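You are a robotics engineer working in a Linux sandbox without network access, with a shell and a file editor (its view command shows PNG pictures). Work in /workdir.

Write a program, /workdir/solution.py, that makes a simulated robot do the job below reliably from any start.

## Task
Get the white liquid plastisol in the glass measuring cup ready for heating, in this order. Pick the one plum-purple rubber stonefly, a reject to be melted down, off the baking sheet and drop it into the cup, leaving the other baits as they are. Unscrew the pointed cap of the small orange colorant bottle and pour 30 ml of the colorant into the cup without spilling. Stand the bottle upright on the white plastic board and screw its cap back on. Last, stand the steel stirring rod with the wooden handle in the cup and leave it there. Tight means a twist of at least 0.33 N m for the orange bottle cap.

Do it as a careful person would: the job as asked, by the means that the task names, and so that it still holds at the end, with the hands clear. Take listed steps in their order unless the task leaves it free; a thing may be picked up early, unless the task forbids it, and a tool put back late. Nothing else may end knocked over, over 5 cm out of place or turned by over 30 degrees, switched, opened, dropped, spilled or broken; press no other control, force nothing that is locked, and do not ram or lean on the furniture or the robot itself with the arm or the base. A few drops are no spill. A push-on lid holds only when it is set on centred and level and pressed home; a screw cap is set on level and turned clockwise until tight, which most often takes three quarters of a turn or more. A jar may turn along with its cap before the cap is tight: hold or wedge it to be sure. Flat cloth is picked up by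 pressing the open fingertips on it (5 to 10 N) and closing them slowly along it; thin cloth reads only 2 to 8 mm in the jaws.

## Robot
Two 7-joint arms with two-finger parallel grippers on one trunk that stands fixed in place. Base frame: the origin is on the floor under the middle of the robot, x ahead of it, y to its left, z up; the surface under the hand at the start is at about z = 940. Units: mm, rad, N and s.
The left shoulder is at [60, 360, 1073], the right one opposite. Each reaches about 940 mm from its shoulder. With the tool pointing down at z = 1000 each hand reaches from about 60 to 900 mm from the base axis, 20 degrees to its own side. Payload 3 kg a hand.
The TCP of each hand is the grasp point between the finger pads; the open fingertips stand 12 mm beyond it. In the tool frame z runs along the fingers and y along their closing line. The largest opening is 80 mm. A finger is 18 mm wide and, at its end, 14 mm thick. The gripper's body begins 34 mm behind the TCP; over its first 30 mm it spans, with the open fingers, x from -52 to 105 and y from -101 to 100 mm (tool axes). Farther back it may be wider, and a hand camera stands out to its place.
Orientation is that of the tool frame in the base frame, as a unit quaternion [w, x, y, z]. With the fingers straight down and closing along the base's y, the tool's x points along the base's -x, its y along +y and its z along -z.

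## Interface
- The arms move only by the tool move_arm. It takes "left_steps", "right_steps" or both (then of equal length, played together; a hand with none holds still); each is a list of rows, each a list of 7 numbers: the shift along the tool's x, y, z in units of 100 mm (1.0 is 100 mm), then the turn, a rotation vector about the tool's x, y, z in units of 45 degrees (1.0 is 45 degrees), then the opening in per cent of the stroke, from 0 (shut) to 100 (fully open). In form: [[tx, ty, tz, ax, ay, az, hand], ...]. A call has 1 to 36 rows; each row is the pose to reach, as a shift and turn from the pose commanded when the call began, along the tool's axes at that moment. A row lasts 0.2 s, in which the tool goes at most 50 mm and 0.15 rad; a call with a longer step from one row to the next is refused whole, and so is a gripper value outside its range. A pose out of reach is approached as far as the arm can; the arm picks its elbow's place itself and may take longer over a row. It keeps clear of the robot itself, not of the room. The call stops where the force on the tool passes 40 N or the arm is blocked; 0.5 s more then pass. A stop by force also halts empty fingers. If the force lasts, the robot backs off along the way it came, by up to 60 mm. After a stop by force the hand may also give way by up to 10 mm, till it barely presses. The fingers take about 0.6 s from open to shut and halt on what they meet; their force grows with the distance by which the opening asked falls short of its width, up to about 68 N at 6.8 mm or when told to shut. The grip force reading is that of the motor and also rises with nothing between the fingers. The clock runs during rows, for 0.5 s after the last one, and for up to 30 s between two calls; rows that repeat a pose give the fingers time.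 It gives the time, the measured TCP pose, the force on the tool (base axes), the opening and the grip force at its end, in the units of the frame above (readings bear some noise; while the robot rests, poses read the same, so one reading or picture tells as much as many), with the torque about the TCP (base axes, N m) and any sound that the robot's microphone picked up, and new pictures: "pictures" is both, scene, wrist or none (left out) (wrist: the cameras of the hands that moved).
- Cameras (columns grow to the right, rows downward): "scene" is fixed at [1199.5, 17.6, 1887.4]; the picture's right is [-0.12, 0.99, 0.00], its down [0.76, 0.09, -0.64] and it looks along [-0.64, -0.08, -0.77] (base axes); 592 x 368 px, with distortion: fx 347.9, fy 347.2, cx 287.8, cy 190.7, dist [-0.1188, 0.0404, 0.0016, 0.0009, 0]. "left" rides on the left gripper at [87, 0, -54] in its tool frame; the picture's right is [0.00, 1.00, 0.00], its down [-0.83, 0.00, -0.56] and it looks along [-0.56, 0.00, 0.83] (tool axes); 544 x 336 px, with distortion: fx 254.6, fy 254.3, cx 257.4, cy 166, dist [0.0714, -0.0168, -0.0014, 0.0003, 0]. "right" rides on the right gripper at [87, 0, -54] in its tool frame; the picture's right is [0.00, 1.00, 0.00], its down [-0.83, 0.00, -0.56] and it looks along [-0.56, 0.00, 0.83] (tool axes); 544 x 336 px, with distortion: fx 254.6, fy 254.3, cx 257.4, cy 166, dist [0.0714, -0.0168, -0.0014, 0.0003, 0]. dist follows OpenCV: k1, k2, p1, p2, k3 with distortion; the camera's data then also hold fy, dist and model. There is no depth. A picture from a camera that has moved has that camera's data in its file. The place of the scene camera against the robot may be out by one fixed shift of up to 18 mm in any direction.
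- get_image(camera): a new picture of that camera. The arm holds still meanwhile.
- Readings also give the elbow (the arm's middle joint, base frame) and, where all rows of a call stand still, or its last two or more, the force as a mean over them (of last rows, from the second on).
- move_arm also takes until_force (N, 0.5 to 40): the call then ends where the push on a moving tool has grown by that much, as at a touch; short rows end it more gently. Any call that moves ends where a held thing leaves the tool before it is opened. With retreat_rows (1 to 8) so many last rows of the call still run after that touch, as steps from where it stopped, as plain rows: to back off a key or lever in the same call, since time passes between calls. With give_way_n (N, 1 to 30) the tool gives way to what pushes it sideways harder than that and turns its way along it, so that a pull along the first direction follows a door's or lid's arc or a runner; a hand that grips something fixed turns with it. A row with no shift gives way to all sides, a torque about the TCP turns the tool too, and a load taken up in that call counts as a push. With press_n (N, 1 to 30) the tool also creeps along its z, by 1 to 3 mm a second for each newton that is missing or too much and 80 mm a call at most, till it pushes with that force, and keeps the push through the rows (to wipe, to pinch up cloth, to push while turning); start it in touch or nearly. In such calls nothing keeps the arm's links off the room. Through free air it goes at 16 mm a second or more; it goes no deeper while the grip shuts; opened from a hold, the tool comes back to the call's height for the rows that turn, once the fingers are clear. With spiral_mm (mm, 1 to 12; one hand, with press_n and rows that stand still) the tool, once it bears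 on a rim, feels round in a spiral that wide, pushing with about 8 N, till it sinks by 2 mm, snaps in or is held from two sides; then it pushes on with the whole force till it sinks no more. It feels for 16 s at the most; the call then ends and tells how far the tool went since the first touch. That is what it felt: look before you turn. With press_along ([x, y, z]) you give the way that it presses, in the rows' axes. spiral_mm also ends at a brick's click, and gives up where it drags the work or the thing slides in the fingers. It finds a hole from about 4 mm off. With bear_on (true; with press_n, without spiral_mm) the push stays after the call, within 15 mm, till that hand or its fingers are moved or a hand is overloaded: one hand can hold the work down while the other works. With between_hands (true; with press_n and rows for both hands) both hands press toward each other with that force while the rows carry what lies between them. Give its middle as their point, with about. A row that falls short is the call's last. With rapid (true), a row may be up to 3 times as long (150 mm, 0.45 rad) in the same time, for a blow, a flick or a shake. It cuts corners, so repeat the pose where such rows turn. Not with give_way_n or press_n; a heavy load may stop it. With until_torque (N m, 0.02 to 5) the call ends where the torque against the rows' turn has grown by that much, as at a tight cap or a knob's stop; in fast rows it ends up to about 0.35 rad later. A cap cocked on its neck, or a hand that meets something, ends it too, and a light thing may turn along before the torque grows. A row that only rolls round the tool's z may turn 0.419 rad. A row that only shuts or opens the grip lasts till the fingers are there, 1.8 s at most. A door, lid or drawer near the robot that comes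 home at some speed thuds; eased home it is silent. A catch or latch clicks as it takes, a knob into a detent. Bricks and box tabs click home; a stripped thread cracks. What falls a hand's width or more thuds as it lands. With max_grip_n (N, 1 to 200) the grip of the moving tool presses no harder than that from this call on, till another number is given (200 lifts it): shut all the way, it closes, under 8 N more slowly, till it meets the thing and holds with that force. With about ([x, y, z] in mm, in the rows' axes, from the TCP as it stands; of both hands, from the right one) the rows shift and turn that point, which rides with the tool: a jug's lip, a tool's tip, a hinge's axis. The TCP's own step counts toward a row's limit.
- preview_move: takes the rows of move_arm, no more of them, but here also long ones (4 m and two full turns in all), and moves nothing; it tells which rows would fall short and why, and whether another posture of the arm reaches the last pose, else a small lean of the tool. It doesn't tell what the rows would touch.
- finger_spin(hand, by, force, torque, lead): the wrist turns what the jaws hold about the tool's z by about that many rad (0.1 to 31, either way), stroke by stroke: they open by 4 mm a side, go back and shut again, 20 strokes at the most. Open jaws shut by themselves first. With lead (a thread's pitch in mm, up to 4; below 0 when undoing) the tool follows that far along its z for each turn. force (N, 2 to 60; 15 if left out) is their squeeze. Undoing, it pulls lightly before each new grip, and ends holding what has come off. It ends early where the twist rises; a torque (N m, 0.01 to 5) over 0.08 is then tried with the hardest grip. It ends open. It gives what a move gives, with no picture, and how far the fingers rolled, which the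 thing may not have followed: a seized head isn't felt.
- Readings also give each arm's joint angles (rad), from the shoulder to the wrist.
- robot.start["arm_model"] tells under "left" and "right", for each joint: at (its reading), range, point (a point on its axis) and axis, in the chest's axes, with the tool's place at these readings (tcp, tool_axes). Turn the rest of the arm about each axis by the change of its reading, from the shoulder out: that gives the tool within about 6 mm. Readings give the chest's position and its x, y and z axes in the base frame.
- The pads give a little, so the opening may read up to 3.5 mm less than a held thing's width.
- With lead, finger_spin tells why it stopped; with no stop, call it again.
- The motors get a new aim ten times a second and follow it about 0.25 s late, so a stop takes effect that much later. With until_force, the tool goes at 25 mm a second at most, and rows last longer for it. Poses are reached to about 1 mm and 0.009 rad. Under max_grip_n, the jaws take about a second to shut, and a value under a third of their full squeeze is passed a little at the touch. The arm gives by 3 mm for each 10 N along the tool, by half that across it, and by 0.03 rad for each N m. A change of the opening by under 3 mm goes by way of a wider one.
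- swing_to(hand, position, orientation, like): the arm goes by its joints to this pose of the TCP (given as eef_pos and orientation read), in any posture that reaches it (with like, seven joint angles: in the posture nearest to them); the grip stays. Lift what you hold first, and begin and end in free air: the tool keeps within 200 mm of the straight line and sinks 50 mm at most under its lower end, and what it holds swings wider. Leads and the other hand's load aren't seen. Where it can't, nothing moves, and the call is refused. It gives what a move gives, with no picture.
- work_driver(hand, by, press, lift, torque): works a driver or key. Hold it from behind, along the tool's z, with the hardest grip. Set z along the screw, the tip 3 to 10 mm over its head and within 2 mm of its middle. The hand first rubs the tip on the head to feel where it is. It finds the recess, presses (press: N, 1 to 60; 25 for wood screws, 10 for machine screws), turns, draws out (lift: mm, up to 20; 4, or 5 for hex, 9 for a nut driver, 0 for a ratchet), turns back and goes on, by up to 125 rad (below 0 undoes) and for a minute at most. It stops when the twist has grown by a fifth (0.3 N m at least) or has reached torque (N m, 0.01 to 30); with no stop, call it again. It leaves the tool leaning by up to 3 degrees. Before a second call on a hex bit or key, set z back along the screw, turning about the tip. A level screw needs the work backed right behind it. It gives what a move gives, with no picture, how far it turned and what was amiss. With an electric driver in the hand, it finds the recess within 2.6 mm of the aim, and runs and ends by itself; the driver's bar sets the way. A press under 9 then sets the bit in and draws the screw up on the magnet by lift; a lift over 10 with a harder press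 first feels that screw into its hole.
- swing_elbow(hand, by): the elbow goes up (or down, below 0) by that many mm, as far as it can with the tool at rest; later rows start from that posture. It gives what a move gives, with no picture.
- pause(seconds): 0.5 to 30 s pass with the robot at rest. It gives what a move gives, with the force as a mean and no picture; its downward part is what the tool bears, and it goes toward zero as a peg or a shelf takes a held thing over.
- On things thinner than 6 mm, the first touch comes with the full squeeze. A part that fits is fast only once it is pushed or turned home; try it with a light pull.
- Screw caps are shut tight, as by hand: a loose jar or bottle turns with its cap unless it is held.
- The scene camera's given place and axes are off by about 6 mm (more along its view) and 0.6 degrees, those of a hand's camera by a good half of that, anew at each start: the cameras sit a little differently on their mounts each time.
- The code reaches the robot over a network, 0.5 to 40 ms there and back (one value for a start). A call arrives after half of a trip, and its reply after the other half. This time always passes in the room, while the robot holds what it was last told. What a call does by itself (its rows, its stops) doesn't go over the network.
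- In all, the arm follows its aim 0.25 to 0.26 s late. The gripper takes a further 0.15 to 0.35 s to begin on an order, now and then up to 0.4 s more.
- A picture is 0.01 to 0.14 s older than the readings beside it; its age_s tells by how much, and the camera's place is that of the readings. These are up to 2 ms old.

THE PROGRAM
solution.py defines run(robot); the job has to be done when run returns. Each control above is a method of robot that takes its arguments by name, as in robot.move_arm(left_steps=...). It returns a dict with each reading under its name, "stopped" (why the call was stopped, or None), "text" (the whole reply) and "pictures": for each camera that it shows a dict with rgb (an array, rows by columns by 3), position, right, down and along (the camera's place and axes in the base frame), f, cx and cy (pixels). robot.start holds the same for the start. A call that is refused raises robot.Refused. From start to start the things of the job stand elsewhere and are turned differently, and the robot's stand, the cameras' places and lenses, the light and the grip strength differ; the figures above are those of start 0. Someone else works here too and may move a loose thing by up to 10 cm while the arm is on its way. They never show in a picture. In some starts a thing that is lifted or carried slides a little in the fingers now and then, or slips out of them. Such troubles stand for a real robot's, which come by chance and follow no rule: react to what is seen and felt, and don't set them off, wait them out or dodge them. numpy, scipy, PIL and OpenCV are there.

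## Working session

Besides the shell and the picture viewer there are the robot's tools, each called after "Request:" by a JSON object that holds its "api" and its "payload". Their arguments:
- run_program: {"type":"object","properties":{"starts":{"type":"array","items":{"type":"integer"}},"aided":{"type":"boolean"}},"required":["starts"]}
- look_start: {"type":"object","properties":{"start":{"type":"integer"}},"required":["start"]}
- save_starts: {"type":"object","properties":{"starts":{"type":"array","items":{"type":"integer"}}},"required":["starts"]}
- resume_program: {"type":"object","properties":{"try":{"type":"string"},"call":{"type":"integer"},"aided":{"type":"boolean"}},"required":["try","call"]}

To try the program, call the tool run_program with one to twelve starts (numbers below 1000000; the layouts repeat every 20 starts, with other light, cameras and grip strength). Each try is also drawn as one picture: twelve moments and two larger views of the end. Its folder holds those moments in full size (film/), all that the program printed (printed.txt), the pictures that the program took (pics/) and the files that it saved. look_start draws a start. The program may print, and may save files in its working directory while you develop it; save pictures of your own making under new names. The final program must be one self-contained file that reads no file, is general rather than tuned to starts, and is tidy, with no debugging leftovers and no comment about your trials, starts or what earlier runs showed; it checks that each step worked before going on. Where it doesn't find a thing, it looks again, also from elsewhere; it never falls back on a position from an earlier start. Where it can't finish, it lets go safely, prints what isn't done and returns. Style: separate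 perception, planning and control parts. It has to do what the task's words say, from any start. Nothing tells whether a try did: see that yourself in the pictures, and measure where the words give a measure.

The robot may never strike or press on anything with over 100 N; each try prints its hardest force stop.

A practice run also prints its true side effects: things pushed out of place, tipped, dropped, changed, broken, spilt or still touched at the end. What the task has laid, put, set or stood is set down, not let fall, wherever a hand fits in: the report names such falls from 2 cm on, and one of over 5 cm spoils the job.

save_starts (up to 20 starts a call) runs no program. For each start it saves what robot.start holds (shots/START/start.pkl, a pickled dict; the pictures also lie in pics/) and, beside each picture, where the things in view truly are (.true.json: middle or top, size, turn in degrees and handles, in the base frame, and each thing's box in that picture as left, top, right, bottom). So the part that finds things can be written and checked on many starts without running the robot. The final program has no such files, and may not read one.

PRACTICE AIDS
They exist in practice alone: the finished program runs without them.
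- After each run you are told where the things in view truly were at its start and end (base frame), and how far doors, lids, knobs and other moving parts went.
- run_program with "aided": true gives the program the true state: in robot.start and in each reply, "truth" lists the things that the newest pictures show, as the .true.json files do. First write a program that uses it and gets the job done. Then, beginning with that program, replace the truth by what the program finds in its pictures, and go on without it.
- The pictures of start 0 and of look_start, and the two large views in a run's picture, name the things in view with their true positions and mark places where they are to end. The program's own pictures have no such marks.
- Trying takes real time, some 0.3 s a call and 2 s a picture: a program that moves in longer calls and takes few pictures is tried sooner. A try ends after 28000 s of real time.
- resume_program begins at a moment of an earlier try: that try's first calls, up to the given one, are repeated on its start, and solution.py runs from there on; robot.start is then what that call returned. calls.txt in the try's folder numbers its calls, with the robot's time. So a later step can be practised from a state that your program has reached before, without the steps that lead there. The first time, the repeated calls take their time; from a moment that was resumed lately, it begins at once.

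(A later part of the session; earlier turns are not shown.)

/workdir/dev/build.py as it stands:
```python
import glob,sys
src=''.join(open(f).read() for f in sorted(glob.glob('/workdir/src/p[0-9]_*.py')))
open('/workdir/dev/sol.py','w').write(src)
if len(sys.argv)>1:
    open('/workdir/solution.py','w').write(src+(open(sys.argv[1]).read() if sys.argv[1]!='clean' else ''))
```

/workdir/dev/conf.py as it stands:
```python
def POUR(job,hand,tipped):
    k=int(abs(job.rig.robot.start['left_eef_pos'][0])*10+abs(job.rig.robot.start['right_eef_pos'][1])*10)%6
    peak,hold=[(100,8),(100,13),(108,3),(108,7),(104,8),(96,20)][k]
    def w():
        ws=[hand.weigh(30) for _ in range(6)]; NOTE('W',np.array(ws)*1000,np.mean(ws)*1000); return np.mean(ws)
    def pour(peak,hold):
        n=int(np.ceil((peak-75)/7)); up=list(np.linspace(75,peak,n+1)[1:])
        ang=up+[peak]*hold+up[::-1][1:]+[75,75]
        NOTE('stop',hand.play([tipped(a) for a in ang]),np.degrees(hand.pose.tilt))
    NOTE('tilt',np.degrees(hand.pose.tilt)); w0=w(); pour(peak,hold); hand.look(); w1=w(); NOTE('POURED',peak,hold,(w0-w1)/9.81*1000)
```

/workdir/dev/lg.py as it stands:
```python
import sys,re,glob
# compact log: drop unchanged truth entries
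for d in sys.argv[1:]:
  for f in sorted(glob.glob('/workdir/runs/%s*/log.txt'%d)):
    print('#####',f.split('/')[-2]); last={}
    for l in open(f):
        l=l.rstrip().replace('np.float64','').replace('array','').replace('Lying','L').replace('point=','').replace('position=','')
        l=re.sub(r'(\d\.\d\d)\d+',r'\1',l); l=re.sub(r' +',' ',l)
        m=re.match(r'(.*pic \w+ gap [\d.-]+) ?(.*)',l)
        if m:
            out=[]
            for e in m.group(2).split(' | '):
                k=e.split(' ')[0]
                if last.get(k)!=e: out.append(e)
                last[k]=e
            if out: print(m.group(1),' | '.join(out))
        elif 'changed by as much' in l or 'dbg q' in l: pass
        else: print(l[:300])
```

Request:
{"api": "run_program", "payload": {"starts": [103,106,111,112,104,107,109,113,114,115,116,117], "aided": true}}

```text
start 103: the program crashed; ended at 3 s after 3 calls; force stops 0; side effects: none; picture: runs/018_start103/film.png
truly, at the start (base frame, mm): plum stonefly middle [739.0, 183.0, 947.0], turned 37.0 degrees; measuring cup middle [546.0, 2.0, 998.0], turned 131.0 degrees; orange colorant bottle middle [440.0, -65.0, 1003.0], turned 45.0 degrees; white board top [778.0, -297.0, 950.0], turned -45.0 degrees; stirring rod middle [408.0, 120.0, 948.0], turned -88.0 degrees; orange bottle cap middle [440.0, -65.0, 1080.0], turned 45.0 degrees; black stonefly middle [675.0, 321.0, 947.0], turned 10.0 degrees; black stonefly middle [695.0, 358.0, 947.0], turned 5.0 degrees; brown stonefly middle [737.0, 324.0, 947.0], turned 125.0 degrees; brown stonefly middle [761.0, 289.0, 947.0], turned 105.0 degrees; tub lid middle [738.0, 55.0, 999.0], turned -45.0 degrees; plastic board middle [778.0, -297.0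, 945.0], turned -45.0 degrees; baking sheet middle [788.0, 160.0, 952.0], turned -43.0 degrees; plastisol puck middle [738.0, 55.0, 967.0], turned -45.0 degrees; bait tub middle [738.0, 55.0, 974.0], turned -45.0 degrees
truly, at the end (base frame, mm): plum stonefly middle [739.0, 183.0, 947.0], turned 37.0 degrees; measuring cup middle [546.0, 2.0, 998.0], turned 131.0 degrees; orange colorant bottle middle [440.0, -65.0, 1003.0], turned 45.0 degrees; white board top [778.0, -297.0, 950.0], turned -45.0 degrees; stirring rod middle [408.0, 120.0, 948.0], turned -88.0 degrees; orange bottle cap middle [440.0, -65.0, 1080.0], turned 45.0 degrees; black stonefly middle [675.0, 321.0, 947.0], turned 10.0 degrees; black stonefly middle [695.0, 358.0, 947.0], turned 5.0 degrees; tub lid middle [738.0, 55.0, 999.0], turned -45.0 degrees; brown stonefly middle [737.0, 324.0, 947.0], turned 125.0 degrees; plastic board middle [778.0, -297.0, 945.0], turned -45.0 degrees; plastisol puck middle [738.0, 55.0, 967.0], turned -45.0 degrees; bait tub middle [738.0, 55.0, 974.0], turned -45.0 degrees; hook drawer middle [553.0, -7.0, 835.0], slid to 0.0 (shut 0.0, open 300.0)
truly, parts that move: hook drawer slides from 0 (shut) to 300 (open) mm: 0 at the start, 0 to 0 on the way, 0 at the end
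Traceback (most recent call last):
  File "solution.py", line 1360, in run
    step()
    ~~~~^^
  File "solution.py", line 1416, in g
    try: f(self)
         ~^^^^^^
  File "solution.py", line 1005, in survey
    views = [hand.look_from(place, deg(yaw), deg(tilt)) for place, yaw, tilt in VIEWPOINTS[hand.side]]
             ~~~~~~~~~~~~~~^^^^^^^^^^^^^^^^^^^^^^^^^^^^
  File "solution.py", line 919, in look_from
    return self.look()
           ~~~~~~~~~^^
  File "solution.py", line 910, in look
    return View(self.rig.call("get_image", camera=self.side)["pictures"][self.side], self.gap, self.mount_error)
                ~~~~~~~~~~~~~^^^^^^^^^^^^^^^^^^^^^^^^^^^^^^^
  File "solution.py", line 1382, in _logged
    if abs(r['left_elbow'][1])>480: _w('  elbow',control,r['left_elbow'])
           ~^^^^^^^^^^^^^^
KeyError: 'left_elbow'

start 106: the program crashed; ended at 3 s after 3 calls; force stops 0; side effects: none; picture: runs/018_start106/film.png
truly, at the start (base frame, mm): plum stonefly middle [704.0, 218.0, 947.0], turned 37.0 degrees; measuring cup middle [406.0, 34.0, 998.0], turned -154.0 degrees; orange colorant bottle middle [557.0, -116.0, 1003.0], turned -140.0 degrees; white board top [743.0, -261.0, 950.0], turned -45.0 degrees; stirring rod middle [314.0, 140.0, 948.0], turned 48.0 degrees; orange bottle cap middle [557.0, -116.0, 1080.0], turned -140.0 degrees; tub lid middle [703.0, 91.0, 999.0], turned -45.0 degrees; plastisol puck middle [703.0, 91.0, 967.0], turned -45.0 degrees; bait tub middle [703.0, 91.0, 974.0], turned -45.0 degrees; black stonefly middle [640.0, 357.0, 947.0], turned 10.0 degrees
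truly, at the end (base frame, mm): plum stonefly middle [704.0, 218.0, 947.0], turned 37.0 degrees; measuring cup middle [406.0, 34.0, 998.0], turned -154.0 degrees; orange colorant bottle middle [557.0, -116.0, 1003.0], turned -140.0 degrees; white board top [743.0, -261.0, 950.0], turned -45.0 degrees; stirring rod middle [314.0, 140.0, 948.0], turned 48.0 degrees; orange bottle cap middle [557.0, -116.0, 1080.0], turned -140.0 degrees; black stonefly middle [640.0, 357.0, 947.0], turned 10.0 degrees; black stonefly middle [659.0, 393.0, 947.0], turned 5.0 degrees; plastic board middle [743.0, -261.0, 945.0], turned -45.0 degrees; brown stonefly middle [701.0, 359.0, 947.0], turned 125.0 degrees; tub lid middle [703.0, 91.0, 999.0], turned -45.0 degrees; brown stonefly middle [725.0, 324.0, 947.0], turned 105.0 degrees; plastisol puck middle [703.0, 91.0, 967.0], turned -45.0 degrees; bait tub middle [703.0, 91.0, 974.0], turned -45.0 degrees
Traceback (most recent call last):
  File "solution.py", line 1360, in run
    step()
    ~~~~^^
  File "solution.py", line 1416, in g
    try: f(self)
         ~^^^^^^
  File "solution.py", line 1005, in survey
    views = [hand.look_from(place, deg(yaw), deg(tilt)) for place, yaw, tilt in VIEWPOINTS[hand.side]]
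             ~~~~~~~~~~~~~~^^^^^^^^^^^^^^^^^^^^^^^^^^^^
  File "solution.py", line 919, in look_from
    return self.look()
           ~~~~~~~~~^^
  File "solution.py", line 910, in look
    return View(self.rig.call("get_image", camera=self.side)["pictures"][self.side], self.gap, self.mount_error)
                ~~~~~~~~~~~~~^^^^^^^^^^^^^^^^^^^^^^^^^^^^^^^
  File "solution.py", line 1382, in _logged
    if abs(r['left_elbow'][1])>480: _w('  elbow',control,r['left_elbow'])
           ~^^^^^^^^^^^^^^
KeyError: 'left_elbow'

start 111: the program crashed; ended at 4 s after 3 calls; force stops 0; side effects: none; picture: runs/018_start111/film.png
truly, at the start (base frame, mm): plum stonefly middle [704.0, 218.0, 947.0], turned 37.0 degrees; measuring cup middle [416.0, 110.0, 998.0], turned -142.0 degrees; orange colorant bottle middle [380.0, -40.0, 1003.0], turned 120.0 degrees; white board top [743.0, -261.0, 950.0], turned -45.0 degrees; stirring rod middle [388.0, 251.0, 948.0], turned 39.0 degrees; orange bottle cap middle [380.0, -40.0, 1080.0], turned 120.0 degrees; black stonefly middle [640.0, 357.0, 947.0], turned 10.0 degrees; black stonefly middle [659.0, 393.0, 947.0], turned 5.0 degrees; brown stonefly middle [701.0, 359.0, 947.0], turned 125.0 degrees; tub lid middle [703.0, 91.0, 999.0], turned -45.0 degrees; plastic board middle [743.0, -261.0, 945.0], turned -45.0 degrees; brown stonefly middle [725.0, 324.0, 947.0], turned 105.0 degrees; plastisol puck middle [703.0, 91.0, 967.0], turned -45.0 degrees; bait tub middle [703.0, 91.0, 974.0], turned -45.0 degrees; baking sheet middle [752.0, 195.0, 952.0], turned -43.0 degrees
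truly, at the end (base frame, mm): plum stonefly middle [704.0, 218.0, 947.0], turned 37.0 degrees; measuring cup middle [416.0, 110.0, 998.0], turned -142.0 degrees; orange colorant bottle middle [380.0, -40.0, 1003.0], turned 120.0 degrees; white board top [743.0, -261.0, 950.0], turned -45.0 degrees; stirring rod middle [388.0, 251.0, 948.0], turned 39.0 degrees; orange bottle cap middle [380.0, -40.0, 1080.0], turned 120.0 degrees; black stonefly middle [640.0, 357.0, 947.0], turned 10.0 degrees; black stonefly middle [659.0, 393.0, 947.0], turned 5.0 degrees; plastic board middle [743.0, -261.0, 945.0], turned -45.0 degrees; brown stonefly middle [701.0, 359.0, 947.0], turned 125.0 degrees; tub lid middle [703.0, 91.0, 999.0], turned -45.0 degrees; brown stonefly middle [725.0, 324.0, 947.0], turned 105.0 degrees; plastisol puck middle [703.0, 91.0, 967.0], turned -45.0 degrees; bait tub middle [703.0, 91.0, 974.0], turned -45.0 degrees
Traceback (most recent call last):
  File "solution.py", line 1360, in run
    step()
    ~~~~^^
  File "solution.py", line 1416, in g
    try: f(self)
         ~^^^^^^
  File "solution.py", line 1005, in survey
    views = [hand.look_from(place, deg(yaw), deg(tilt)) for place, yaw, tilt in VIEWPOINTS[hand.side]]
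             ~~~~~~~~~~~~~~^^^^^^^^^^^^^^^^^^^^^^^^^^^^
  File "solution.py", line 919, in look_from
    return self.look()
           ~~~~~~~~~^^
  File "solution.py", line 910, in look
    return View(self.rig.call("get_image", camera=self.side)["pictures"][self.side], self.gap, self.mount_error)
                ~~~~~~~~~~~~~^^^^^^^^^^^^^^^^^^^^^^^^^^^^^^^
  File "solution.py", line 1382, in _logged
    if abs(r['left_elbow'][1])>480: _w('  elbow',control,r['left_elbow'])
           ~^^^^^^^^^^^^^^
KeyError: 'left_elbow'

start 112: the program crashed; ended at 3 s after 3 calls; force stops 0; side effects: none; picture: runs/018_start112/film.png
truly, at the start (base frame, mm): plum stonefly middle [704.0, 289.0, 947.0], turned 37.0 degrees; measuring cup middle [496.0, 117.0, 998.0], turned -41.0 degrees; orange colorant bottle middle [378.0, 76.0, 1003.0], turned 151.0 degrees; white board top [743.0, -191.0, 950.0], turned -45.0 degrees; stirring rod middle [307.0, 186.0, 948.0], turned 63.0 degrees; orange bottle cap middle [378.0, 76.0, 1080.0], turned 151.0 degrees; tub lid middle [703.0, 161.0, 999.0], turned -45.0 degrees
truly, at the end (base frame, mm): plum stonefly middle [704.0, 289.0, 947.0], turned 37.0 degrees; measuring cup middle [496.0, 117.0, 998.0], turned -41.0 degrees; orange colorant bottle middle [378.0, 76.0, 1003.0], turned 151.0 degrees; white board top [743.0, -191.0, 950.0], turned -45.0 degrees; stirring rod middle [307.0, 186.0, 948.0], turned 63.0 degrees; orange bottle cap middle [378.0, 76.0, 1080.0], turned 151.0 degrees; black stonefly middle [640.0, 427.0, 947.0], turned 10.0 degrees; plastic board middle [743.0, -191.0, 945.0], turned -45.0 degrees; black stonefly middle [659.0, 464.0, 947.0], turned 5.0 degrees; brown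 stonefly middle [701.0, 430.0, 947.0], turned 125.0 degrees; tub lid middle [703.0, 161.0, 999.0], turned -45.0 degrees; brown stonefly middle [725.0, 395.0, 947.0], turned 105.0 degrees; plastisol puck middle [703.0, 161.0, 967.0], turned -45.0 degrees; bait tub middle [703.0, 161.0, 974.0], turned -45.0 degrees
Traceback (most recent call last):
  File "solution.py", line 1360, in run
    step()
    ~~~~^^
  File "solution.py", line 1416, in g
    try: f(self)
         ~^^^^^^
  File "solution.py", line 1005, in survey
    views = [hand.look_from(place, deg(yaw), deg(tilt)) for place, yaw, tilt in VIEWPOINTS[hand.side]]
             ~~~~~~~~~~~~~~^^^^^^^^^^^^^^^^^^^^^^^^^^^^
  File "solution.py", line 919, in look_from
    return self.look()
           ~~~~~~~~~^^
  File "solution.py", line 910, in look
    return View(self.rig.call("get_image", camera=self.side)["pictures"][self.side], self.gap, self.mount_error)
                ~~~~~~~~~~~~~^^^^^^^^^^^^^^^^^^^^^^^^^^^^^^^
  File "solution.py", line 1382, in _logged
    if abs(r['left_elbow'][1])>480: _w('  elbow',control,r['left_elbow'])
           ~^^^^^^^^^^^^^^
KeyError: 'left_elbow'

start 104: the program crashed; ended at 3 s after 3 calls; force stops 0; side effects: none; picture: runs/018_start104/film.png
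truly, at the start (base frame, mm): plum stonefly middle [739.0, 183.0, 947.0], turned 37.0 degrees; measuring cup middle [451.0, 84.0, 998.0], turned 44.0 degrees; orange colorant bottle middle [424.0, -59.0, 1003.0], turned -112.0 degrees; white board top [778.0, -297.0, 950.0], turned -45.0 degrees; stirring rod middle [414.0, 209.0, 948.0], turned 48.0 degrees; orange bottle cap middle [424.0, -59.0, 1080.0], turned -112.0 degrees; tub lid middle [738.0, 55.0, 999.0], turned -45.0 degrees; black stonefly middle [675.0, 321.0, 947.0], turned 10.0 degrees
truly, at the end (base frame, mm): plum stonefly middle [739.0, 183.0, 947.0], turned 37.0 degrees; measuring cup middle [451.0, 84.0, 998.0], turned 44.0 degrees; orange colorant bottle middle [424.0, -59.0, 1003.0], turned -112.0 degrees; white board top [778.0, -297.0, 950.0], turned -45.0 degrees; stirring rod middle [414.0, 209.0, 948.0], turned 48.0 degrees; orange bottle cap middle [424.0, -59.0, 1080.0], turned -112.0 degrees; black stonefly middle [675.0, 321.0, 947.0], turned 10.0 degrees; black stonefly middle [695.0, 357.0, 947.0], turned 5.0 degrees; tub lid middle [738.0, 55.0, 999.0], turned -45.0 degrees; brown stonefly middle [737.0, 324.0, 947.0], turned 125.0 degrees; plastic board middle [778.0, -297.0, 945.0], turned -45.0 degrees; plastisol puck middle [738.0, 55.0, 967.0], turned -45.0 degrees; bait tub middle [738.0, 55.0, 974.0], turned -45.0 degrees; hook drawer middle [553.0, -7.0, 835.0], slid to 0.0 (shut 0.0, open 300.0)
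truly, parts that move: hook drawer slides from 0 (shut) to 300 (open) mm: 0 at the start, 0 to 0 on the way, 0 at the end
Traceback (most recent call last):
  File "solution.py", line 1360, in run
    step()
    ~~~~^^
  File "solution.py", line 1416, in g
    try: f(self)
         ~^^^^^^
  File "solution.py", line 1005, in survey
    views = [hand.look_from(place, deg(yaw), deg(tilt)) for place, yaw, tilt in VIEWPOINTS[hand.side]]
             ~~~~~~~~~~~~~~^^^^^^^^^^^^^^^^^^^^^^^^^^^^
  File "solution.py", line 919, in look_from
    return self.look()
           ~~~~~~~~~^^
  File "solution.py", line 910, in look
    return View(self.rig.call("get_image", camera=self.side)["pictures"][self.side], self.gap, self.mount_error)
                ~~~~~~~~~~~~~^^^^^^^^^^^^^^^^^^^^^^^^^^^^^^^
  File "solution.py", line 1382, in _logged
    if abs(r['left_elbow'][1])>480: _w('  elbow',control,r['left_elbow'])
           ~^^^^^^^^^^^^^^
KeyError: 'left_elbow'

start 107: the program crashed; ended at 3 s after 3 calls; force stops 0; side effects: none; picture: runs/018_start107/film.png
truly, at the start (base frame, mm): plum stonefly middle [739.0, 254.0, 947.0], turned 37.0 degrees; measuring cup middle [482.0, 98.0, 998.0], turned 109.0 degrees; orange colorant bottle middle [590.0, -69.0, 1003.0], turned -119.0 degrees; white board top [778.0, -226.0, 950.0], turned -45.0 degrees; stirring rod middle [374.0, 176.0, 948.0], turned 45.0 degrees; orange bottle cap middle [590.0, -69.0, 1080.0], turned -119.0 degrees; tub lid middle [738.0, 126.0, 999.0], turned -45.0 degrees; plastisol puck middle [738.0, 126.0, 967.0], turned -45.0 degrees; bait tub middle [738.0, 126.0, 974.0], turned -45.0 degrees; plastic board middle [778.0, -226.0, 945.0], turned -45.0 degrees; black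 stonefly middle [675.0, 392.0, 947.0], turned 10.0 degrees
truly, at the end (base frame, mm): plum stonefly middle [739.0, 254.0, 947.0], turned 37.0 degrees; measuring cup middle [482.0, 98.0, 998.0], turned 109.0 degrees; orange colorant bottle middle [590.0, -69.0, 1003.0], turned -119.0 degrees; white board top [778.0, -226.0, 950.0], turned -45.0 degrees; stirring rod middle [374.0, 176.0, 948.0], turned 45.0 degrees; orange bottle cap middle [590.0, -69.0, 1080.0], turned -119.0 degrees; black stonefly middle [675.0, 392.0, 947.0], turned 10.0 degrees; black stonefly middle [695.0, 428.0, 947.0], turned 5.0 degrees; plastic board middle [778.0, -226.0, 945.0], turned -45.0 degrees; brown stonefly middle [737.0, 395.0, 947.0], turned 125.0 degrees; brown stonefly middle [761.0, 359.0, 947.0], turned 105.0 degrees
Traceback (most recent call last):
  File "solution.py", line 1360, in run
    step()
    ~~~~^^
  File "solution.py", line 1416, in g
    try: f(self)
         ~^^^^^^
  File "solution.py", line 1005, in survey
    views = [hand.look_from(place, deg(yaw), deg(tilt)) for place, yaw, tilt in VIEWPOINTS[hand.side]]
             ~~~~~~~~~~~~~~^^^^^^^^^^^^^^^^^^^^^^^^^^^^
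  File "solution.py", line 919, in look_from
    return self.look()
           ~~~~~~~~~^^
  File "solution.py", line 910, in look
    return View(self.rig.call("get_image", camera=self.side)["pictures"][self.side], self.gap, self.mount_error)
                ~~~~~~~~~~~~~^^^^^^^^^^^^^^^^^^^^^^^^^^^^^^^
  File "solution.py", line 1382, in _logged
    if abs(r['left_elbow'][1])>480: _w('  elbow',control,r['left_elbow'])
           ~^^^^^^^^^^^^^^
KeyError: 'left_elbow'

start 109: the program crashed; ended at 3 s after 3 calls; force stops 0; side effects: none; picture: runs/018_start109/film.png
truly, at the start (base frame, mm): plum stonefly middle [704.0, 289.0, 947.0], turned 37.0 degrees; measuring cup middle [420.0, 97.0, 998.0], turned -63.0 degrees; orange colorant bottle middle [537.0, -25.0, 1003.0], turned 39.0 degrees; white board top [743.0, -191.0, 950.0], turned -45.0 degrees; stirring rod middle [338.0, 211.0, 948.0], turned 45.0 degrees; orange bottle cap middle [537.0, -25.0, 1080.0], turned 39.0 degrees; plastic board middle [743.0, -191.0, 945.0], turned -45.0 degrees
truly, at the end (base frame, mm): plum stonefly middle [704.0, 289.0, 947.0], turned 37.0 degrees; measuring cup middle [420.0, 97.0, 998.0], turned -63.0 degrees; orange colorant bottle middle [537.0, -25.0, 1003.0], turned 39.0 degrees; white board top [743.0, -191.0, 950.0], turned -45.0 degrees; stirring rod middle [338.0, 211.0, 948.0], turned 45.0 degrees; orange bottle cap middle [537.0, -25.0, 1080.0], turned 39.0 degrees; black stonefly middle [640.0, 427.0, 947.0], turned 10.0 degrees; plastic board middle [743.0, -191.0, 945.0], turned -45.0 degrees; black stonefly middle [659.0, 464.0, 947.0], turned 5.0 degrees; brown stonefly middle [701.0, 430.0, 947.0], turned 125.0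 degrees; tub lid middle [703.0, 161.0, 999.0], turned -45.0 degrees; brown stonefly middle [725.0, 395.0, 947.0], turned 105.0 degrees; plastisol puck middle [703.0, 161.0, 967.0], turned -45.0 degrees; bait tub middle [703.0, 161.0, 974.0], turned -45.0 degrees
Traceback (most recent call last):
  File "solution.py", line 1360, in run
    step()
    ~~~~^^
  File "solution.py", line 1416, in g
    try: f(self)
         ~^^^^^^
  File "solution.py", line 1005, in survey
    views = [hand.look_from(place, deg(yaw), deg(tilt)) for place, yaw, tilt in VIEWPOINTS[hand.side]]
             ~~~~~~~~~~~~~~^^^^^^^^^^^^^^^^^^^^^^^^^^^^
  File "solution.py", line 919, in look_from
    return self.look()
           ~~~~~~~~~^^
  File "solution.py", line 910, in look
    return View(self.rig.call("get_image", camera=self.side)["pictures"][self.side], self.gap, self.mount_error)
                ~~~~~~~~~~~~~^^^^^^^^^^^^^^^^^^^^^^^^^^^^^^^
  File "solution.py", line 1382, in _logged
    if abs(r['left_elbow'][1])>480: _w('  elbow',control,r['left_elbow'])
           ~^^^^^^^^^^^^^^
KeyError: 'left_elbow'

start 113: the program crashed; ended at 4 s after 3 calls; force stops 0; side effects: none; picture: runs/018_start113/film.png
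truly, at the start (base frame, mm): plum stonefly middle [739.0, 253.0, 947.0], turned 37.0 degrees; measuring cup middle [399.0, 54.0, 998.0], turned -126.0 degrees; orange colorant bottle middle [523.0, 19.0, 1003.0], turned 48.0 degrees; white board top [778.0, -226.0, 950.0], turned -45.0 degrees; stirring rod middle [499.0, 148.0, 948.0], turned 132.0 degrees; orange bottle cap middle [523.0, 19.0, 1080.0], turned 48.0 degrees; tub lid middle [738.0, 126.0, 999.0], turned -45.0 degrees; black stonefly middle [675.0, 392.0, 947.0], turned 10.0 degrees; plastisol puck middle [738.0, 126.0, 967.0], turned -45.0 degrees; bait tub middle [738.0, 126.0, 974.0], turned -45.0 degrees
truly, at the end (base frame, mm): plum stonefly middle [739.0, 253.0, 947.0], turned 37.0 degrees; measuring cup middle [399.0, 54.0, 998.0], turned -126.0 degrees; orange colorant bottle middle [523.0, 19.0, 1003.0], turned 48.0 degrees; white board top [778.0, -226.0, 950.0], turned -45.0 degrees; stirring rod middle [499.0, 148.0, 948.0], turned 132.0 degrees; orange bottle cap middle [523.0, 19.0, 1080.0], turned 48.0 degrees; black stonefly middle [675.0, 392.0, 947.0], turned 10.0 degrees; black stonefly middle [695.0, 428.0, 947.0], turned 5.0 degrees; plastic board middle [778.0, -226.0, 945.0], turned -45.0 degrees; brown stonefly middle [737.0, 394.0, 947.0], turned 125.0 degrees; brown stonefly middle [761.0, 359.0, 947.0], turned 105.0 degrees
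Traceback (most recent call last):
  File "solution.py", line 1360, in run
    step()
    ~~~~^^
  File "solution.py", line 1416, in g
    try: f(self)
         ~^^^^^^
  File "solution.py", line 1005, in survey
    views = [hand.look_from(place, deg(yaw), deg(tilt)) for place, yaw, tilt in VIEWPOINTS[hand.side]]
             ~~~~~~~~~~~~~~^^^^^^^^^^^^^^^^^^^^^^^^^^^^
  File "solution.py", line 919, in look_from
    return self.look()
           ~~~~~~~~~^^
  File "solution.py", line 910, in look
    return View(self.rig.call("get_image", camera=self.side)["pictures"][self.side], self.gap, self.mount_error)
                ~~~~~~~~~~~~~^^^^^^^^^^^^^^^^^^^^^^^^^^^^^^^
  File "solution.py", line 1382, in _logged
    if abs(r['left_elbow'][1])>480: _w('  elbow',control,r['left_elbow'])
           ~^^^^^^^^^^^^^^
KeyError: 'left_elbow'

start 114: the program crashed; ended at 3 s after 3 calls; force stops 0; side effects: none; picture: runs/018_start114/film.png
truly, at the start (base frame, mm): plum stonefly middle [704.0, 289.0, 947.0], turned 37.0 degrees; measuring cup middle [435.0, 144.0, 998.0], turned 125.0 degrees; orange colorant bottle middle [506.0, -76.0, 1003.0], turned 147.0 degrees; white board top [742.0, -191.0, 950.0], turned -45.0 degrees; stirring rod middle [339.0, 211.0, 948.0], turned 45.0 degrees; orange bottle cap middle [506.0, -76.0, 1080.0], turned 147.0 degrees; plastic board middle [742.0, -191.0, 945.0], turned -45.0 degrees
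truly, at the end (base frame, mm): plum stonefly middle [704.0, 289.0, 947.0], turned 37.0 degrees; measuring cup middle [435.0, 144.0, 998.0], turned 125.0 degrees; orange colorant bottle middle [506.0, -76.0, 1003.0], turned 147.0 degrees; white board top [742.0, -191.0, 950.0], turned -45.0 degrees; stirring rod middle [339.0, 211.0, 948.0], turned 45.0 degrees; orange bottle cap middle [506.0, -76.0, 1080.0], turned 147.0 degrees; black stonefly middle [640.0, 427.0, 947.0], turned 10.0 degrees; plastic board middle [742.0, -191.0, 945.0], turned -45.0 degrees; black stonefly middle [659.0, 463.0, 947.0], turned 5.0 degrees; brown stonefly middle [701.0, 430.0, 947.0], turned 125.0 degrees; tub lid middle [703.0, 161.0, 999.0], turned -45.0 degrees; brown stonefly middle [725.0, 394.0, 947.0], turned 105.0 degrees; plastisol puck middle [703.0, 161.0, 967.0], turned -45.0 degrees; bait tub middle [703.0, 161.0, 974.0], turned -45.0 degrees
Traceback (most recent call last):
  File "solution.py", line 1360, in run
    step()
    ~~~~^^
  File "solution.py", line 1416, in g
    try: f(self)
         ~^^^^^^
  File "solution.py", line 1005, in survey
    views = [hand.look_from(place, deg(yaw), deg(tilt)) for place, yaw, tilt in VIEWPOINTS[hand.side]]
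             ~~~~~~~~~~~~~~^^^^^^^^^^^^^^^^^^^^^^^^^^^^
  File "solution.py", line 919, in look_from
    return self.look()
           ~~~~~~~~~^^
  File "solution.py", line 910, in look
    return View(self.rig.call("get_image", camera=self.side)["pictures"][self.side], self.gap, self.mount_error)
                ~~~~~~~~~~~~~^^^^^^^^^^^^^^^^^^^^^^^^^^^^^^^
  File "solution.py", line 1382, in _logged
    if abs(r['left_elbow'][1])>480: _w('  elbow',control,r['left_elbow'])
           ~^^^^^^^^^^^^^^
KeyError: 'left_elbow'

start 115: the program crashed; ended at 3 s after 3 calls; force stops 0; side effects: none; picture: runs/018_start115/film.png
truly, at the start (base frame, mm): plum stonefly middle [739.0, 253.0, 947.0], turned 37.0 degrees; measuring cup middle [488.0, 82.0, 998.0], turned -122.0 degrees; orange colorant bottle middle [555.0, -50.0, 1003.0], turned 60.0 degrees; white board top [778.0, -226.0, 950.0], turned -45.0 degrees; stirring rod middle [346.0, 139.0, 948.0], turned -124.0 degrees; orange bottle cap middle [555.0, -50.0, 1080.0], turned 60.0 degrees; black stonefly middle [675.0, 392.0, 947.0], turned 10.0 degrees; tub lid middle [738.0, 126.0, 999.0], turned -45.0 degrees; black stonefly middle [695.0, 428.0, 947.0], turned 5.0 degrees; brown stonefly middle [737.0, 394.0, 947.0], turned 125.0 degrees; brown stonefly middle [761.0, 359.0, 947.0], turned 105.0 degrees
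truly, at the end (base frame, mm): plum stonefly middle [739.0, 253.0, 947.0], turned 37.0 degrees; measuring cup middle [488.0, 82.0, 998.0], turned -122.0 degrees; orange colorant bottle middle [555.0, -50.0, 1003.0], turned 60.0 degrees; white board top [778.0, -226.0, 950.0], turned -45.0 degrees; stirring rod middle [346.0, 139.0, 948.0], turned -124.0 degrees; orange bottle cap middle [555.0, -50.0, 1080.0], turned 60.0 degrees; black stonefly middle [675.0, 392.0, 947.0], turned 10.0 degrees; black stonefly middle [695.0, 428.0, 947.0], turned 5.0 degrees; plastic board middle [778.0, -226.0, 945.0], turned -45.0 degrees; brown stonefly middle [737.0, 394.0, 947.0], turned 125.0 degrees; brown stonefly middle [761.0, 359.0, 947.0], turned 105.0 degrees
Traceback (most recent call last):
  File "solution.py", line 1360, in run
    step()
    ~~~~^^
  File "solution.py", line 1416, in g
    try: f(self)
         ~^^^^^^
  File "solution.py", line 1005, in survey
    views = [hand.look_from(place, deg(yaw), deg(tilt)) for place, yaw, tilt in VIEWPOINTS[hand.side]]
             ~~~~~~~~~~~~~~^^^^^^^^^^^^^^^^^^^^^^^^^^^^
  File "solution.py", line 919, in look_from
    return self.look()
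           ~~~~~~~~~^^
  File "solution.py", line 910, in look
    return View(self.rig.call("get_image", camera=self.side)["pictures"][self.side], self.gap, self.mount_error)
                ~~~~~~~~~~~~~^^^^^^^^^^^^^^^^^^^^^^^^^^^^^^^
  File "solution.py", line 1382, in _logged
    if abs(r['left_elbow'][1])>480: _w('  elbow',control,r['left_elbow'])
           ~^^^^^^^^^^^^^^
KeyError: 'left_elbow'

start 116: the program crashed; ended at 3 s after 3 calls; force stops 0; side effects: none; picture: runs/018_start116/film.png
truly, at the start (base frame, mm): plum stonefly middle [704.0, 218.0, 947.0], turned 37.0 degrees; measuring cup middle [432.0, 41.0, 998.0], turned -121.0 degrees; orange colorant bottle middle [548.0, -40.0, 1003.0], turned 8.0 degrees; white board top [742.0, -262.0, 950.0], turned -45.0 degrees; stirring rod middle [339.0, 141.0, 948.0], turned 45.0 degrees; orange bottle cap middle [548.0, -40.0, 1080.0], turned 8.0 degrees
truly, at the end (base frame, mm): plum stonefly middle [704.0, 218.0, 947.0], turned 37.0 degrees; measuring cup middle [432.0, 41.0, 998.0], turned -121.0 degrees; orange colorant bottle middle [548.0, -40.0, 1003.0], turned 8.0 degrees; white board top [742.0, -262.0, 950.0], turned -45.0 degrees; stirring rod middle [339.0, 141.0, 948.0], turned 45.0 degrees; orange bottle cap middle [548.0, -40.0, 1080.0], turned 8.0 degrees; black stonefly middle [640.0, 356.0, 947.0], turned 10.0 degrees; black stonefly middle [659.0, 393.0, 947.0], turned 5.0 degrees; plastic board middle [742.0, -262.0, 945.0], turned -45.0 degrees; brown stonefly middle [701.0, 359.0, 947.0], turned 125.0 degrees; tub lid middle [703.0, 90.0, 999.0], turned -45.0 degrees; brown stonefly middle [725.0, 324.0, 947.0], turned 105.0 degrees;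 plastisol puck middle [703.0, 90.0, 967.0], turned -45.0 degrees; bait tub middle [703.0, 90.0, 974.0], turned -45.0 degrees
Traceback (most recent call last):
  File "solution.py", line 1360, in run
    step()
    ~~~~^^
  File "solution.py", line 1416, in g
    try: f(self)
         ~^^^^^^
  File "solution.py", line 1005, in survey
    views = [hand.look_from(place, deg(yaw), deg(tilt)) for place, yaw, tilt in VIEWPOINTS[hand.side]]
             ~~~~~~~~~~~~~~^^^^^^^^^^^^^^^^^^^^^^^^^^^^
  File "solution.py", line 919, in look_from
    return self.look()
           ~~~~~~~~~^^
  File "solution.py", line 910, in look
    return View(self.rig.call("get_image", camera=self.side)["pictures"][self.side], self.gap, self.mount_error)
                ~~~~~~~~~~~~~^^^^^^^^^^^^^^^^^^^^^^^^^^^^^^^
  File "solution.py", line 1382, in _logged
    if abs(r['left_elbow'][1])>480: _w('  elbow',control,r['left_elbow'])
           ~^^^^^^^^^^^^^^
KeyError: 'left_elbow'

start 117: the program crashed; ended at 3 s after 3 calls; force stops 0; side effects: none; picture: runs/018_start117/film.png
truly, at the start (base frame, mm): plum stonefly middle [704.0, 218.0, 947.0], turned 37.0 degrees; measuring cup middle [415.0, -13.0, 998.0], turned -78.0 degrees; orange colorant bottle middle [589.0, 26.0, 1003.0], turned -53.0 degrees; white board top [742.0, -262.0, 950.0], turned -45.0 degrees; stirring rod middle [339.0, 141.0, 948.0], turned 45.0 degrees; orange bottle cap middle [589.0, 26.0, 1080.0], turned -53.0 degrees; tub lid middle [703.0, 90.0, 999.0], turned -45.0 degrees; black stonefly middle [640.0, 356.0, 947.0], turned 10.0 degrees; black stonefly middle [659.0, 393.0, 947.0], turned 5.0 degrees; brown stonefly middle [701.0, 359.0, 947.0], turned 125.0 degrees; plastisol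 puck middle [703.0, 90.0, 967.0], turned -45.0 degrees; bait tub middle [703.0, 90.0, 974.0], turned -45.0 degrees; brown stonefly middle [725.0, 324.0, 947.0], turned 105.0 degrees
truly, at the end (base frame, mm): plum stonefly middle [704.0, 218.0, 947.0], turned 37.0 degrees; measuring cup middle [415.0, -13.0, 998.0], turned -78.0 degrees; orange colorant bottle middle [589.0, 26.0, 1003.0], turned -53.0 degrees; white board top [742.0, -262.0, 950.0], turned -45.0 degrees; stirring rod middle [339.0, 141.0, 948.0], turned 45.0 degrees; orange bottle cap middle [589.0, 26.0, 1080.0], turned -53.0 degrees; black stonefly middle [640.0, 356.0, 947.0], turned 10.0 degrees; black stonefly middle [659.0, 393.0, 947.0], turned 5.0 degrees; plastic board middle [742.0, -262.0, 945.0], turned -45.0 degrees; brown stonefly middle [701.0, 359.0, 947.0], turned 125.0 degrees; tub lid middle [703.0, 90.0, 999.0], turned -45.0 degrees; brown stonefly middle [725.0, 324.0, 947.0], turned 105.0 degrees; plastisol puck middle [703.0, 90.0, 967.0], turned -45.0 degrees; bait tub middle [703.0, 90.0, 974.0], turned -45.0 degrees
Traceback (most recent call last):
  File "solution.py", line 1360, in run
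    step()
    ~~~~^^
  File "solution.py", line 1416, in g
    try: f(self)
         ~^^^^^^
  File "solution.py", line 1005, in survey
    views = [hand.look_from(place, deg(yaw), deg(tilt)) for place, yaw, tilt in VIEWPOINTS[hand.side]]
             ~~~~~~~~~~~~~~^^^^^^^^^^^^^^^^^^^^^^^^^^^^
  File "solution.py", line 919, in look_from
    return self.look()
           ~~~~~~~~~^^
  File "solution.py", line 910, in look
    return View(self.rig.call("get_image", camera=self.side)["pictures"][self.side], self.gap, self.mount_error)
                ~~~~~~~~~~~~~^^^^^^^^^^^^^^^^^^^^^^^^^^^^^^^
  File "solution.py", line 1382, in _logged
    if abs(r['left_elbow'][1])>480: _w('  elbow',control,r['left_elbow'])
           ~^^^^^^^^^^^^^^
KeyError: 'left_elbow'
```

```bash
cd /workdir && sed -i "s/if abs(r\['left_elbow'\]\[1\])>480:/if abs(r.get('left_elbow',[0,0])[1])>480:/" dev/foot.py && sed -i 's/for _ in range(6)/for _ in range(_NW)/' dev/conf.py && echo "_NW=2" >> dev/conf.py && python3 dev/build.py dev/foot.py && wc -l src/*
```

```text
   59 src/p0_head.py
  437 src/p1_see.py
  292 src/p2_plan.py
  148 src/p3_hand.py
  428 src/p4_job.py
 1364 total
```

Request:
{"api": "run_program", "payload": {"starts": [103], "aided": true}}

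```text
start 103: the program ran to its end; ended at 459 s after 160 calls; force stops 1, the hardest at 40 N; side effects: none; picture: runs/019_start103/film.png
truly, at the start (base frame, mm): plum stonefly middle [739.0, 183.0, 947.0], turned 37.0 degrees; measuring cup middle [546.0, 2.0, 998.0], turned 131.0 degrees; orange colorant bottle middle [440.0, -65.0, 1003.0], turned 45.0 degrees; white board top [778.0, -297.0, 950.0], turned -45.0 degrees; stirring rod middle [408.0, 120.0, 948.0], turned -88.0 degrees; orange bottle cap middle [440.0, -65.0, 1080.0], turned 45.0 degrees; black stonefly middle [675.0, 321.0, 947.0], turned 10.0 degrees; black stonefly middle [695.0, 358.0, 947.0], turned 5.0 degrees; brown stonefly middle [737.0, 324.0, 947.0], turned 125.0 degrees; brown stonefly middle [761.0, 289.0, 947.0], turned 105.0 degrees; tub lid middle [738.0, 55.0, 999.0], turned -45.0 degrees; plastic board middle [778.0, -297.0, 945.0], turned -45.0 degrees; baking sheet middle [788.0, 160.0, 952.0], turned -43.0 degrees; plastisol puck middle [738.0, 55.0, 967.0], turned -45.0 degrees; bait tub middle [738.0, 55.0, 974.0], turned -45.0 degrees
truly, at the end (base frame, mm): measuring cup middle [546.0, 2.0, 998.0], turned 131.0 degrees; orange colorant bottle middle [667.0, -285.0, 1014.0], turned 97.0 degrees; white board top [778.0, -297.0, 950.0], turned -45.0 degrees; stirring rod middle [517.0, -13.0, 1035.0], turned 66.0 degrees; orange bottle cap middle [667.0, -285.0, 1091.0], turned -159.0 degrees; black stonefly middle [675.0, 321.0, 947.0], turned 10.0 degrees; black stonefly middle [695.0, 358.0, 947.0], turned 5.0 degrees; brown stonefly middle [737.0, 324.0, 947.0], turned 125.0 degrees
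truly, parts that move: hook drawer slides from 0 (shut) to 300 (open) mm: 0 at the start, 0 to 0 on the way, 0 at the end; tool drawer slides from 0 (shut) to 300 (open) mm: 0 at the start, 0 to 0 on the way, 0 at the end
Trying again: the rod is no longer where it was.
Done.
```

```bash
cd /workdir; python3 dev/lg.py 019 | cut -c1-210
```

```text
##### 019_start103
[0 0s 0] === step survey
[3 4s 6] pic right gap 0.1 fly [739 183 947] y37 t0 | cup [546 2 998] y131 t0 | bottle [ 440 -65 1003] y45 t0 | rod [408 120 948] y-88 t0 | cap [ 440 -65 1080] y45 t0
[9 14s 28] dbg 233 62
[19 30s 59] dbg 181 56
[21 36s 70] cup [532.28 18.56 940. ] 1.81
[21 36s 70] === step drop_fly
[25 42s 79] pic left gap 26.3 fly [739 183 947] y37 t0 l[-4.5 -0.4 55. ]
[25 42s 79] fly L(([741. , 185.83, 948. ]), yaw=-2.51) L(([743.35, 186.98, 948. ]), yaw=-2.48)
[27 43s 81] pic left gap 26.3 fly [739 183 947] y37 t0 l[-6. -0.6 55. ]
[27 43s 81] fly L(([743.35, 186.98, 948. ]), yaw=-2.48) L(([743.34, 187.37, 948. ]), yaw=-2.46)
[29 46s 87] pinch at [-0.24 -0.47 -1. ]
[33 51s 97] pic left gap 6.0 fly [ 740 184 1127] y48 t75 l[-3.9 -0.1 8.4]
[33 51s 97] fly gap 6.1 6.0
[35 54s 102] pic left gap 6.0 fly [ 500 -26 1165] y54 t77 l[-3.6 0.1 8.5]
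[35 54s 102] cup [532.28 18.56 940. ] 1.8
[37 56s 108] pic left gap 6.0 fly [ 529 15 1088] y54 t75 l[-4.4 0.2 8.3]
[37 56s 108] cup there [533.78 20.06 940. ] 1.16
[42 63s 126] pic left gap 26.0 fly [528 14 950] y51 t60
[42 63s 126] cup [532.28 18.06 940. ] 1.8
[42 63s 126] === step open_bottle
[46 71s 145] stand L(([ 778.24, -288.64, 951. ]), yaw=(2.35)) Stand(pose=Pose(([ 665.1 , -267.43, 1008. ]), yaw=(-3.33), tilt=1.57), joints=([ 0.92, 0.91, -0.02, 1.22, -2.11, 0.86, -0.8 ]))
[50 85s 162] pic right gap 47.9 cap [ 440 -65 1080] y45 t0 r[-0.7 0.9 47. ]
[50 85s 162] bottle [439.53 -65.24 940. ]
[53 92s 173] pic right gap 47.9 cap [ 440 -65 1080] y45 t0 r[-1.8 0.6 46.6]
[53 92s 173] bottle [441.13 -64.07 940. ]
[56 98s 188] cap gap 22.8
[57 98s 190] pic right gap 22.8 bottle [ 440 -65 1003] y45 t0 r[ 1.2 -0. 67.7] | cap [ 440 -65 1080] y45 t0 r[ 1.5 -0.2 -9.3]
[59 100s 201] pic right gap 22.8 bottle [ 439 -65 1141] y45 t0 r[ 1.3 0.3 67.8] | cap [ 439 -65 1218] y45 t0 r[ 1.6 0.2 -9.2]
[62 104s 220] pic right gap 22.8 bottle [ 665 -269 1142] y114 t0 r[ 1.4 0. 67.2] | cap [ 665 -269 1218] y114 t0 r[ 1.6 0.2 -8.8]
[67 113s 263] ready [ 0.75 0.57 0.29 1.52 -2.12 0.98 -0.96] [ 218.8 181.2 1296.5]
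[68 113s 265] pic left gap 79.5 bottle [ 665 -269 1142] y114 t0 l[ 7.1 2.3 69.7] r[ 1.5 -0.3 67.2] | cap [ 665 -269 1218] y114 t0 l[83.1 2.3 69.6] r[ 1.7 -0.1 -8.8]
[72 119s 288] body gap 42.6 [ 0.72 0.76 0.27 1.22 -2.12 0.86 -1.06]
[73 119s 289] pic left gap 42.6 bottle [ 665 -267 1142] y114 t1 l[ 7.3 -0.5 -1.2] r[ 0.1 -0.3 67.8] | cap [ 665 -268 1219] y114 t1 l[84.3 0.5 -1.4] r[ 1.1 -0.3 -9.2]
[76 157s 444] ! finger_spin ['fingers rolled: -6.80', 'strokes: 3', 'stopped: it has come off its thread and is still held']
[76 157s 444] unscrew ['fingers rolled: -6.80', 'strokes: 3', 'stopped: it has come off its thread and is still held'] [-1.1 0.3 82.3]
[77 157s 446] pic right gap 23.0 bottle [ 664 -267 1143] y114 t0 l[ 7.3 0.2 -1.7] r[-1.1 0.2 75. ] | cap [ 664 -267 1228] y144 t1 l[92.3 0.4 -1.5] r[ -0.6 -0. -10. ]
[79 158s 450] pic left gap 42.5 bottle [ 664 -267 1144] y114 t0 l[ 8.2 0.2 -1.7] r[ -1.3 -0.3 109.4] | cap [ 664 -267 1264] y144 t1 r[ -0.5 -0.6 -10.6]
[82 165s 488] pic right gap 22.9 bottle [ 664 -267 1144] y114 t0 l[ 8.2 0.4 -1.6] | cap [ 688 -418 1252] y-35 t1 r[ -1.1 -0.2 -10.5]
[82 165s 488] === step pour
[84 170s 508] pic left gap 42.5 bottle [ 490 -22 1129] y153 t60 l[ 7.6 -0.5 -1.1] | cap [ 688 -418 1252] y-35 t1 r[ -1. -0.5 -10.5]
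[87 173s 518] pic left gap 42.5 bottle [ 488 -25 1115] y144 t75 l[ 7.7 0.3 -1.4] | cap [ 688 -418 1252] y-35 t1 r[ -1.1 -0.4 -10.6]
[87 173s 518] cup there [531.78 16.56 940. ] 0.91
[87 173s 518] tilt 15.11
[89 234s 670] W [1070. 1080.] 1075.0
[90 240s 721] stop None 14.79
[91 240s 723] pic left gap 42.3 bottle [ 488 -25 1116] y145 t75 l[ 8.2 -0.2 -1.3] | cap [ 688 -418 1252] y-35 t1 r[ -1.2 -0.3 -10.6]
[93 301s 886] W [710. 730.] 720.0
[93 301s 886] POURED 96 20 36.19
[94 301s 888] pic left gap 42.3 bottle [ 488 -25 1116] y145 t75 l[ 8.1 -0.2 -1.5] | cap [ 688 -418 1252] y-35 t0 r[ -1.1 -0.3 -10.5]
[95 306s 911] === step stand_bottle
[95 306s 911] stand [ 0.74 0.75 0.24 1.23 -2.11 0.86 -1.05] [ 250.1 160.5 1251.1]
[96 306s 912] pic left gap 42.3 bottle [ 662 -268 1141] y114 t0 l[ 7.7 -0.1 -1.9] | cap [ 688 -418 1252] y-35 t0 r[ -1. -0.4 -10.5]
[97 308s 921] room -2.05
[98 311s 934] stood True [ 0.5 -0.27 -1.7 ] [ 0.76 0.92 0.22 1.23 -2.24 0.95 -0.87]
[99 311s 935] pic left gap 42.3 bottle [ 664 -267 1014] y115 t0 l[ 7.7 -0.4 -1.7] | cap [ 688 -418 1252] y-35 t0 r[ -1.1 -0.4 -10.6]
[102 314s 948] pic left gap 51.6 bottle [ 664 -267 1014] y114 t0 l[ 7.7 -0.4 -1.7] | cap [ 688 -418 1252] y-35 t0 r[ -1.1 -0.4 -10.5]
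[104 317s 960] === step close_bottle
[105 317s 962] pic left gap 42.3 bottle [ 664 -267 1014] y114 t0 l[ 7.8 -0.4 -1.7] | cap [ 688 -418 1252] y-35 t0 r[ -1.1 -0.4 -10.6]
[105 317s 962] standing [ 663.58 -267.31 951. ] -2.05
[108 324s 996] pic right gap 22.9 cap [ 663 -267 1143] y124 t1 r[ -0.4 -0.2 -10.5]
[110 328s 1009] cap set True [ 1.22 0.01 132.6 ]
[111 328s 1010] pic left gap 42.3 bottle [ 664 -267 1014] y114 t0 l[ 7.7 -0.3 -1.6] r[-0.7 -0. 69.6] | cap [ 664 -267 1094] y125 t0 l[87.7 -0.7 -1.2] r[ -0.8 -0.3 -10.4]
[112 345s 1085] ! move_arm ['the right tool went since the first touch: [1.3, 0.6, -0.1]']
[112 345s 1085] cap seated [ 1.82 0.71 132.4 ]
[113 345s 1087] pic left gap 42.3 bottle [ 665 -267 1014] y114 t0 l[ 7.8 0.3 -1.3] r[-0.1 0.7 69.4] | cap [ 665 -267 1094] y125 t0 l[87.8 -0.1 -0.9] r[ -0.4 0.4 -10.6]
[117 377s 1165] ! finger_spin ['fingers rolled: 4.78', 'strokes: 4', 'stopped: the twist at the wrist rose to the torque asked for']
[117 377s 1165] screw [ 0.22 0.21 131.2 ] 37.0
[118 377s 1166] pic left gap 42.3 bottle [ 664 -267 1014] y114 t0 l[ 7.8 -0. -1.7] r[-0.9 -0.5 68.2] | cap [ 664 -267 1091] y-142 t0 l[84.8 -0.4 -1.3] r[-0. -0.1 -8.8]
[126 394s 1191] === step stand_rod
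[128 396s 1194] pic left gap 79.5 bottle [ 667 -285 1014] y97 t0 | cap [ 667 -285 1091] y-159 t0
[128 396s 1200] rod? L(([405.52, 158.55, 951. ]), yaw=-1.53) 2.22
[128 396s 1200] rod L(([405.52, 158.55, 951. ]), yaw=-1.53) RodPlan(side='left', grip=Pose(([404.06, 200.52, 955. ]), yaw=(-1.53), tilt=(-0.13)), yaw=(1.03))
[131 406s 1216] pic left gap 34.5 rod [386 61 948] y-91 t0
[131 406s 1217] rod close L(([390.17, 117.07, 951. ]), yaw=-1.59) 2.06
[131 406s 1217] PRINT Trying again: the rod is no longer where it was.
[134 413s 1229] pic left gap 34.5 rod [385 58 948] y-91 t0
[134 413s 1234] rod? L(([384.38, 95.98, 951. ]), yaw=-1.58) 2.37
[134 413s 1234] rod L(([384.38, 95.98, 951. ]), yaw=-1.58) RodPlan(side='left', grip=Pose(([385.11, 137.98, 955. ]), yaw=(-1.58), tilt=(-0.13)), yaw=(1.03))
[137 424s 1251] pic left gap 34.5 rod [385 58 948] y-91 t0 l[-71. 0.8 77.6]
[137 424s 1252] rod close L(([384.21, 90.99, 951. ]), yaw=-1.57) 2.74
[140 429s 1263] ! move_arm ['stops so far: 1, the hardest at 40 N', 'stopped in row 8 (left hand): the force on the tool passed its limit at 40 N (the readings are from after the stop); the commanded pose is no
[140 429s 1263] pinch at [ 0.63 -0.18 -1.5 ]
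[141 430s 1265] ! move_arm ['stops so far: 1, the hardest at 40 N']
[142 432s 1267] ! move_arm ['stops so far: 1, the hardest at 40 N']
[142 432s 1267] rod gap 17.0
[143 432s 1269] pic left gap 17.0 rod [384 58 948] y-91 t0 l[-73. -0.3 16.8]
[144 434s 1276] ! move_arm ['stops so far: 1, the hardest at 40 N']
[145 434s 1277] pic left gap 16.9 rod [ 386 58 1185] y-90 t2 l[-72.6 0.3 20.4]
[146 438s 1288] ! move_arm ['stops so far: 1, the hardest at 40 N']
[147 442s 1298] ! move_arm ['stops so far: 1, the hardest at 40 N']
[148 443s 1301] ! move_arm ['stops so far: 1, the hardest at 40 N']
[149 443s 1302] pic left gap 16.9 rod [ 515 -10 1179] y60 t76 l[-72.4 0.3 20.5]
[150 445s 1312] ! move_arm ['stops so far: 1, the hardest at 40 N']
[151 449s 1327] rod down [ 0.44 0.42 -10.61]
[152 449s 1329] pic left gap 16.9 fly [528 13 950] y51 t60 | rod [ 513 -13 1045] y59 t60 l[-72.6 0.4 20. ]
[153 450s 1335] ! move_arm ['stops so far: 1, the hardest at 40 N']
[154 452s 1338] ! pause ['stops so far: 1, the hardest at 40 N']
[155 453s 1341] ! move_arm ['stops so far: 1, the hardest at 40 N']
[156 453s 1343] pic left gap 34.0 rod [ 517 -13 1035] y66 t51
[157 455s 1346] ! move_arm ['stops so far: 1, the hardest at 40 N']
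[158 456s 1348] ! move_arm ['stops so far: 1, the hardest at 40 N']
[160 459s 1354] ! swing_to ['stops so far: 1, the hardest at 40 N']
[160 459s 1354] PRINT Done.
```

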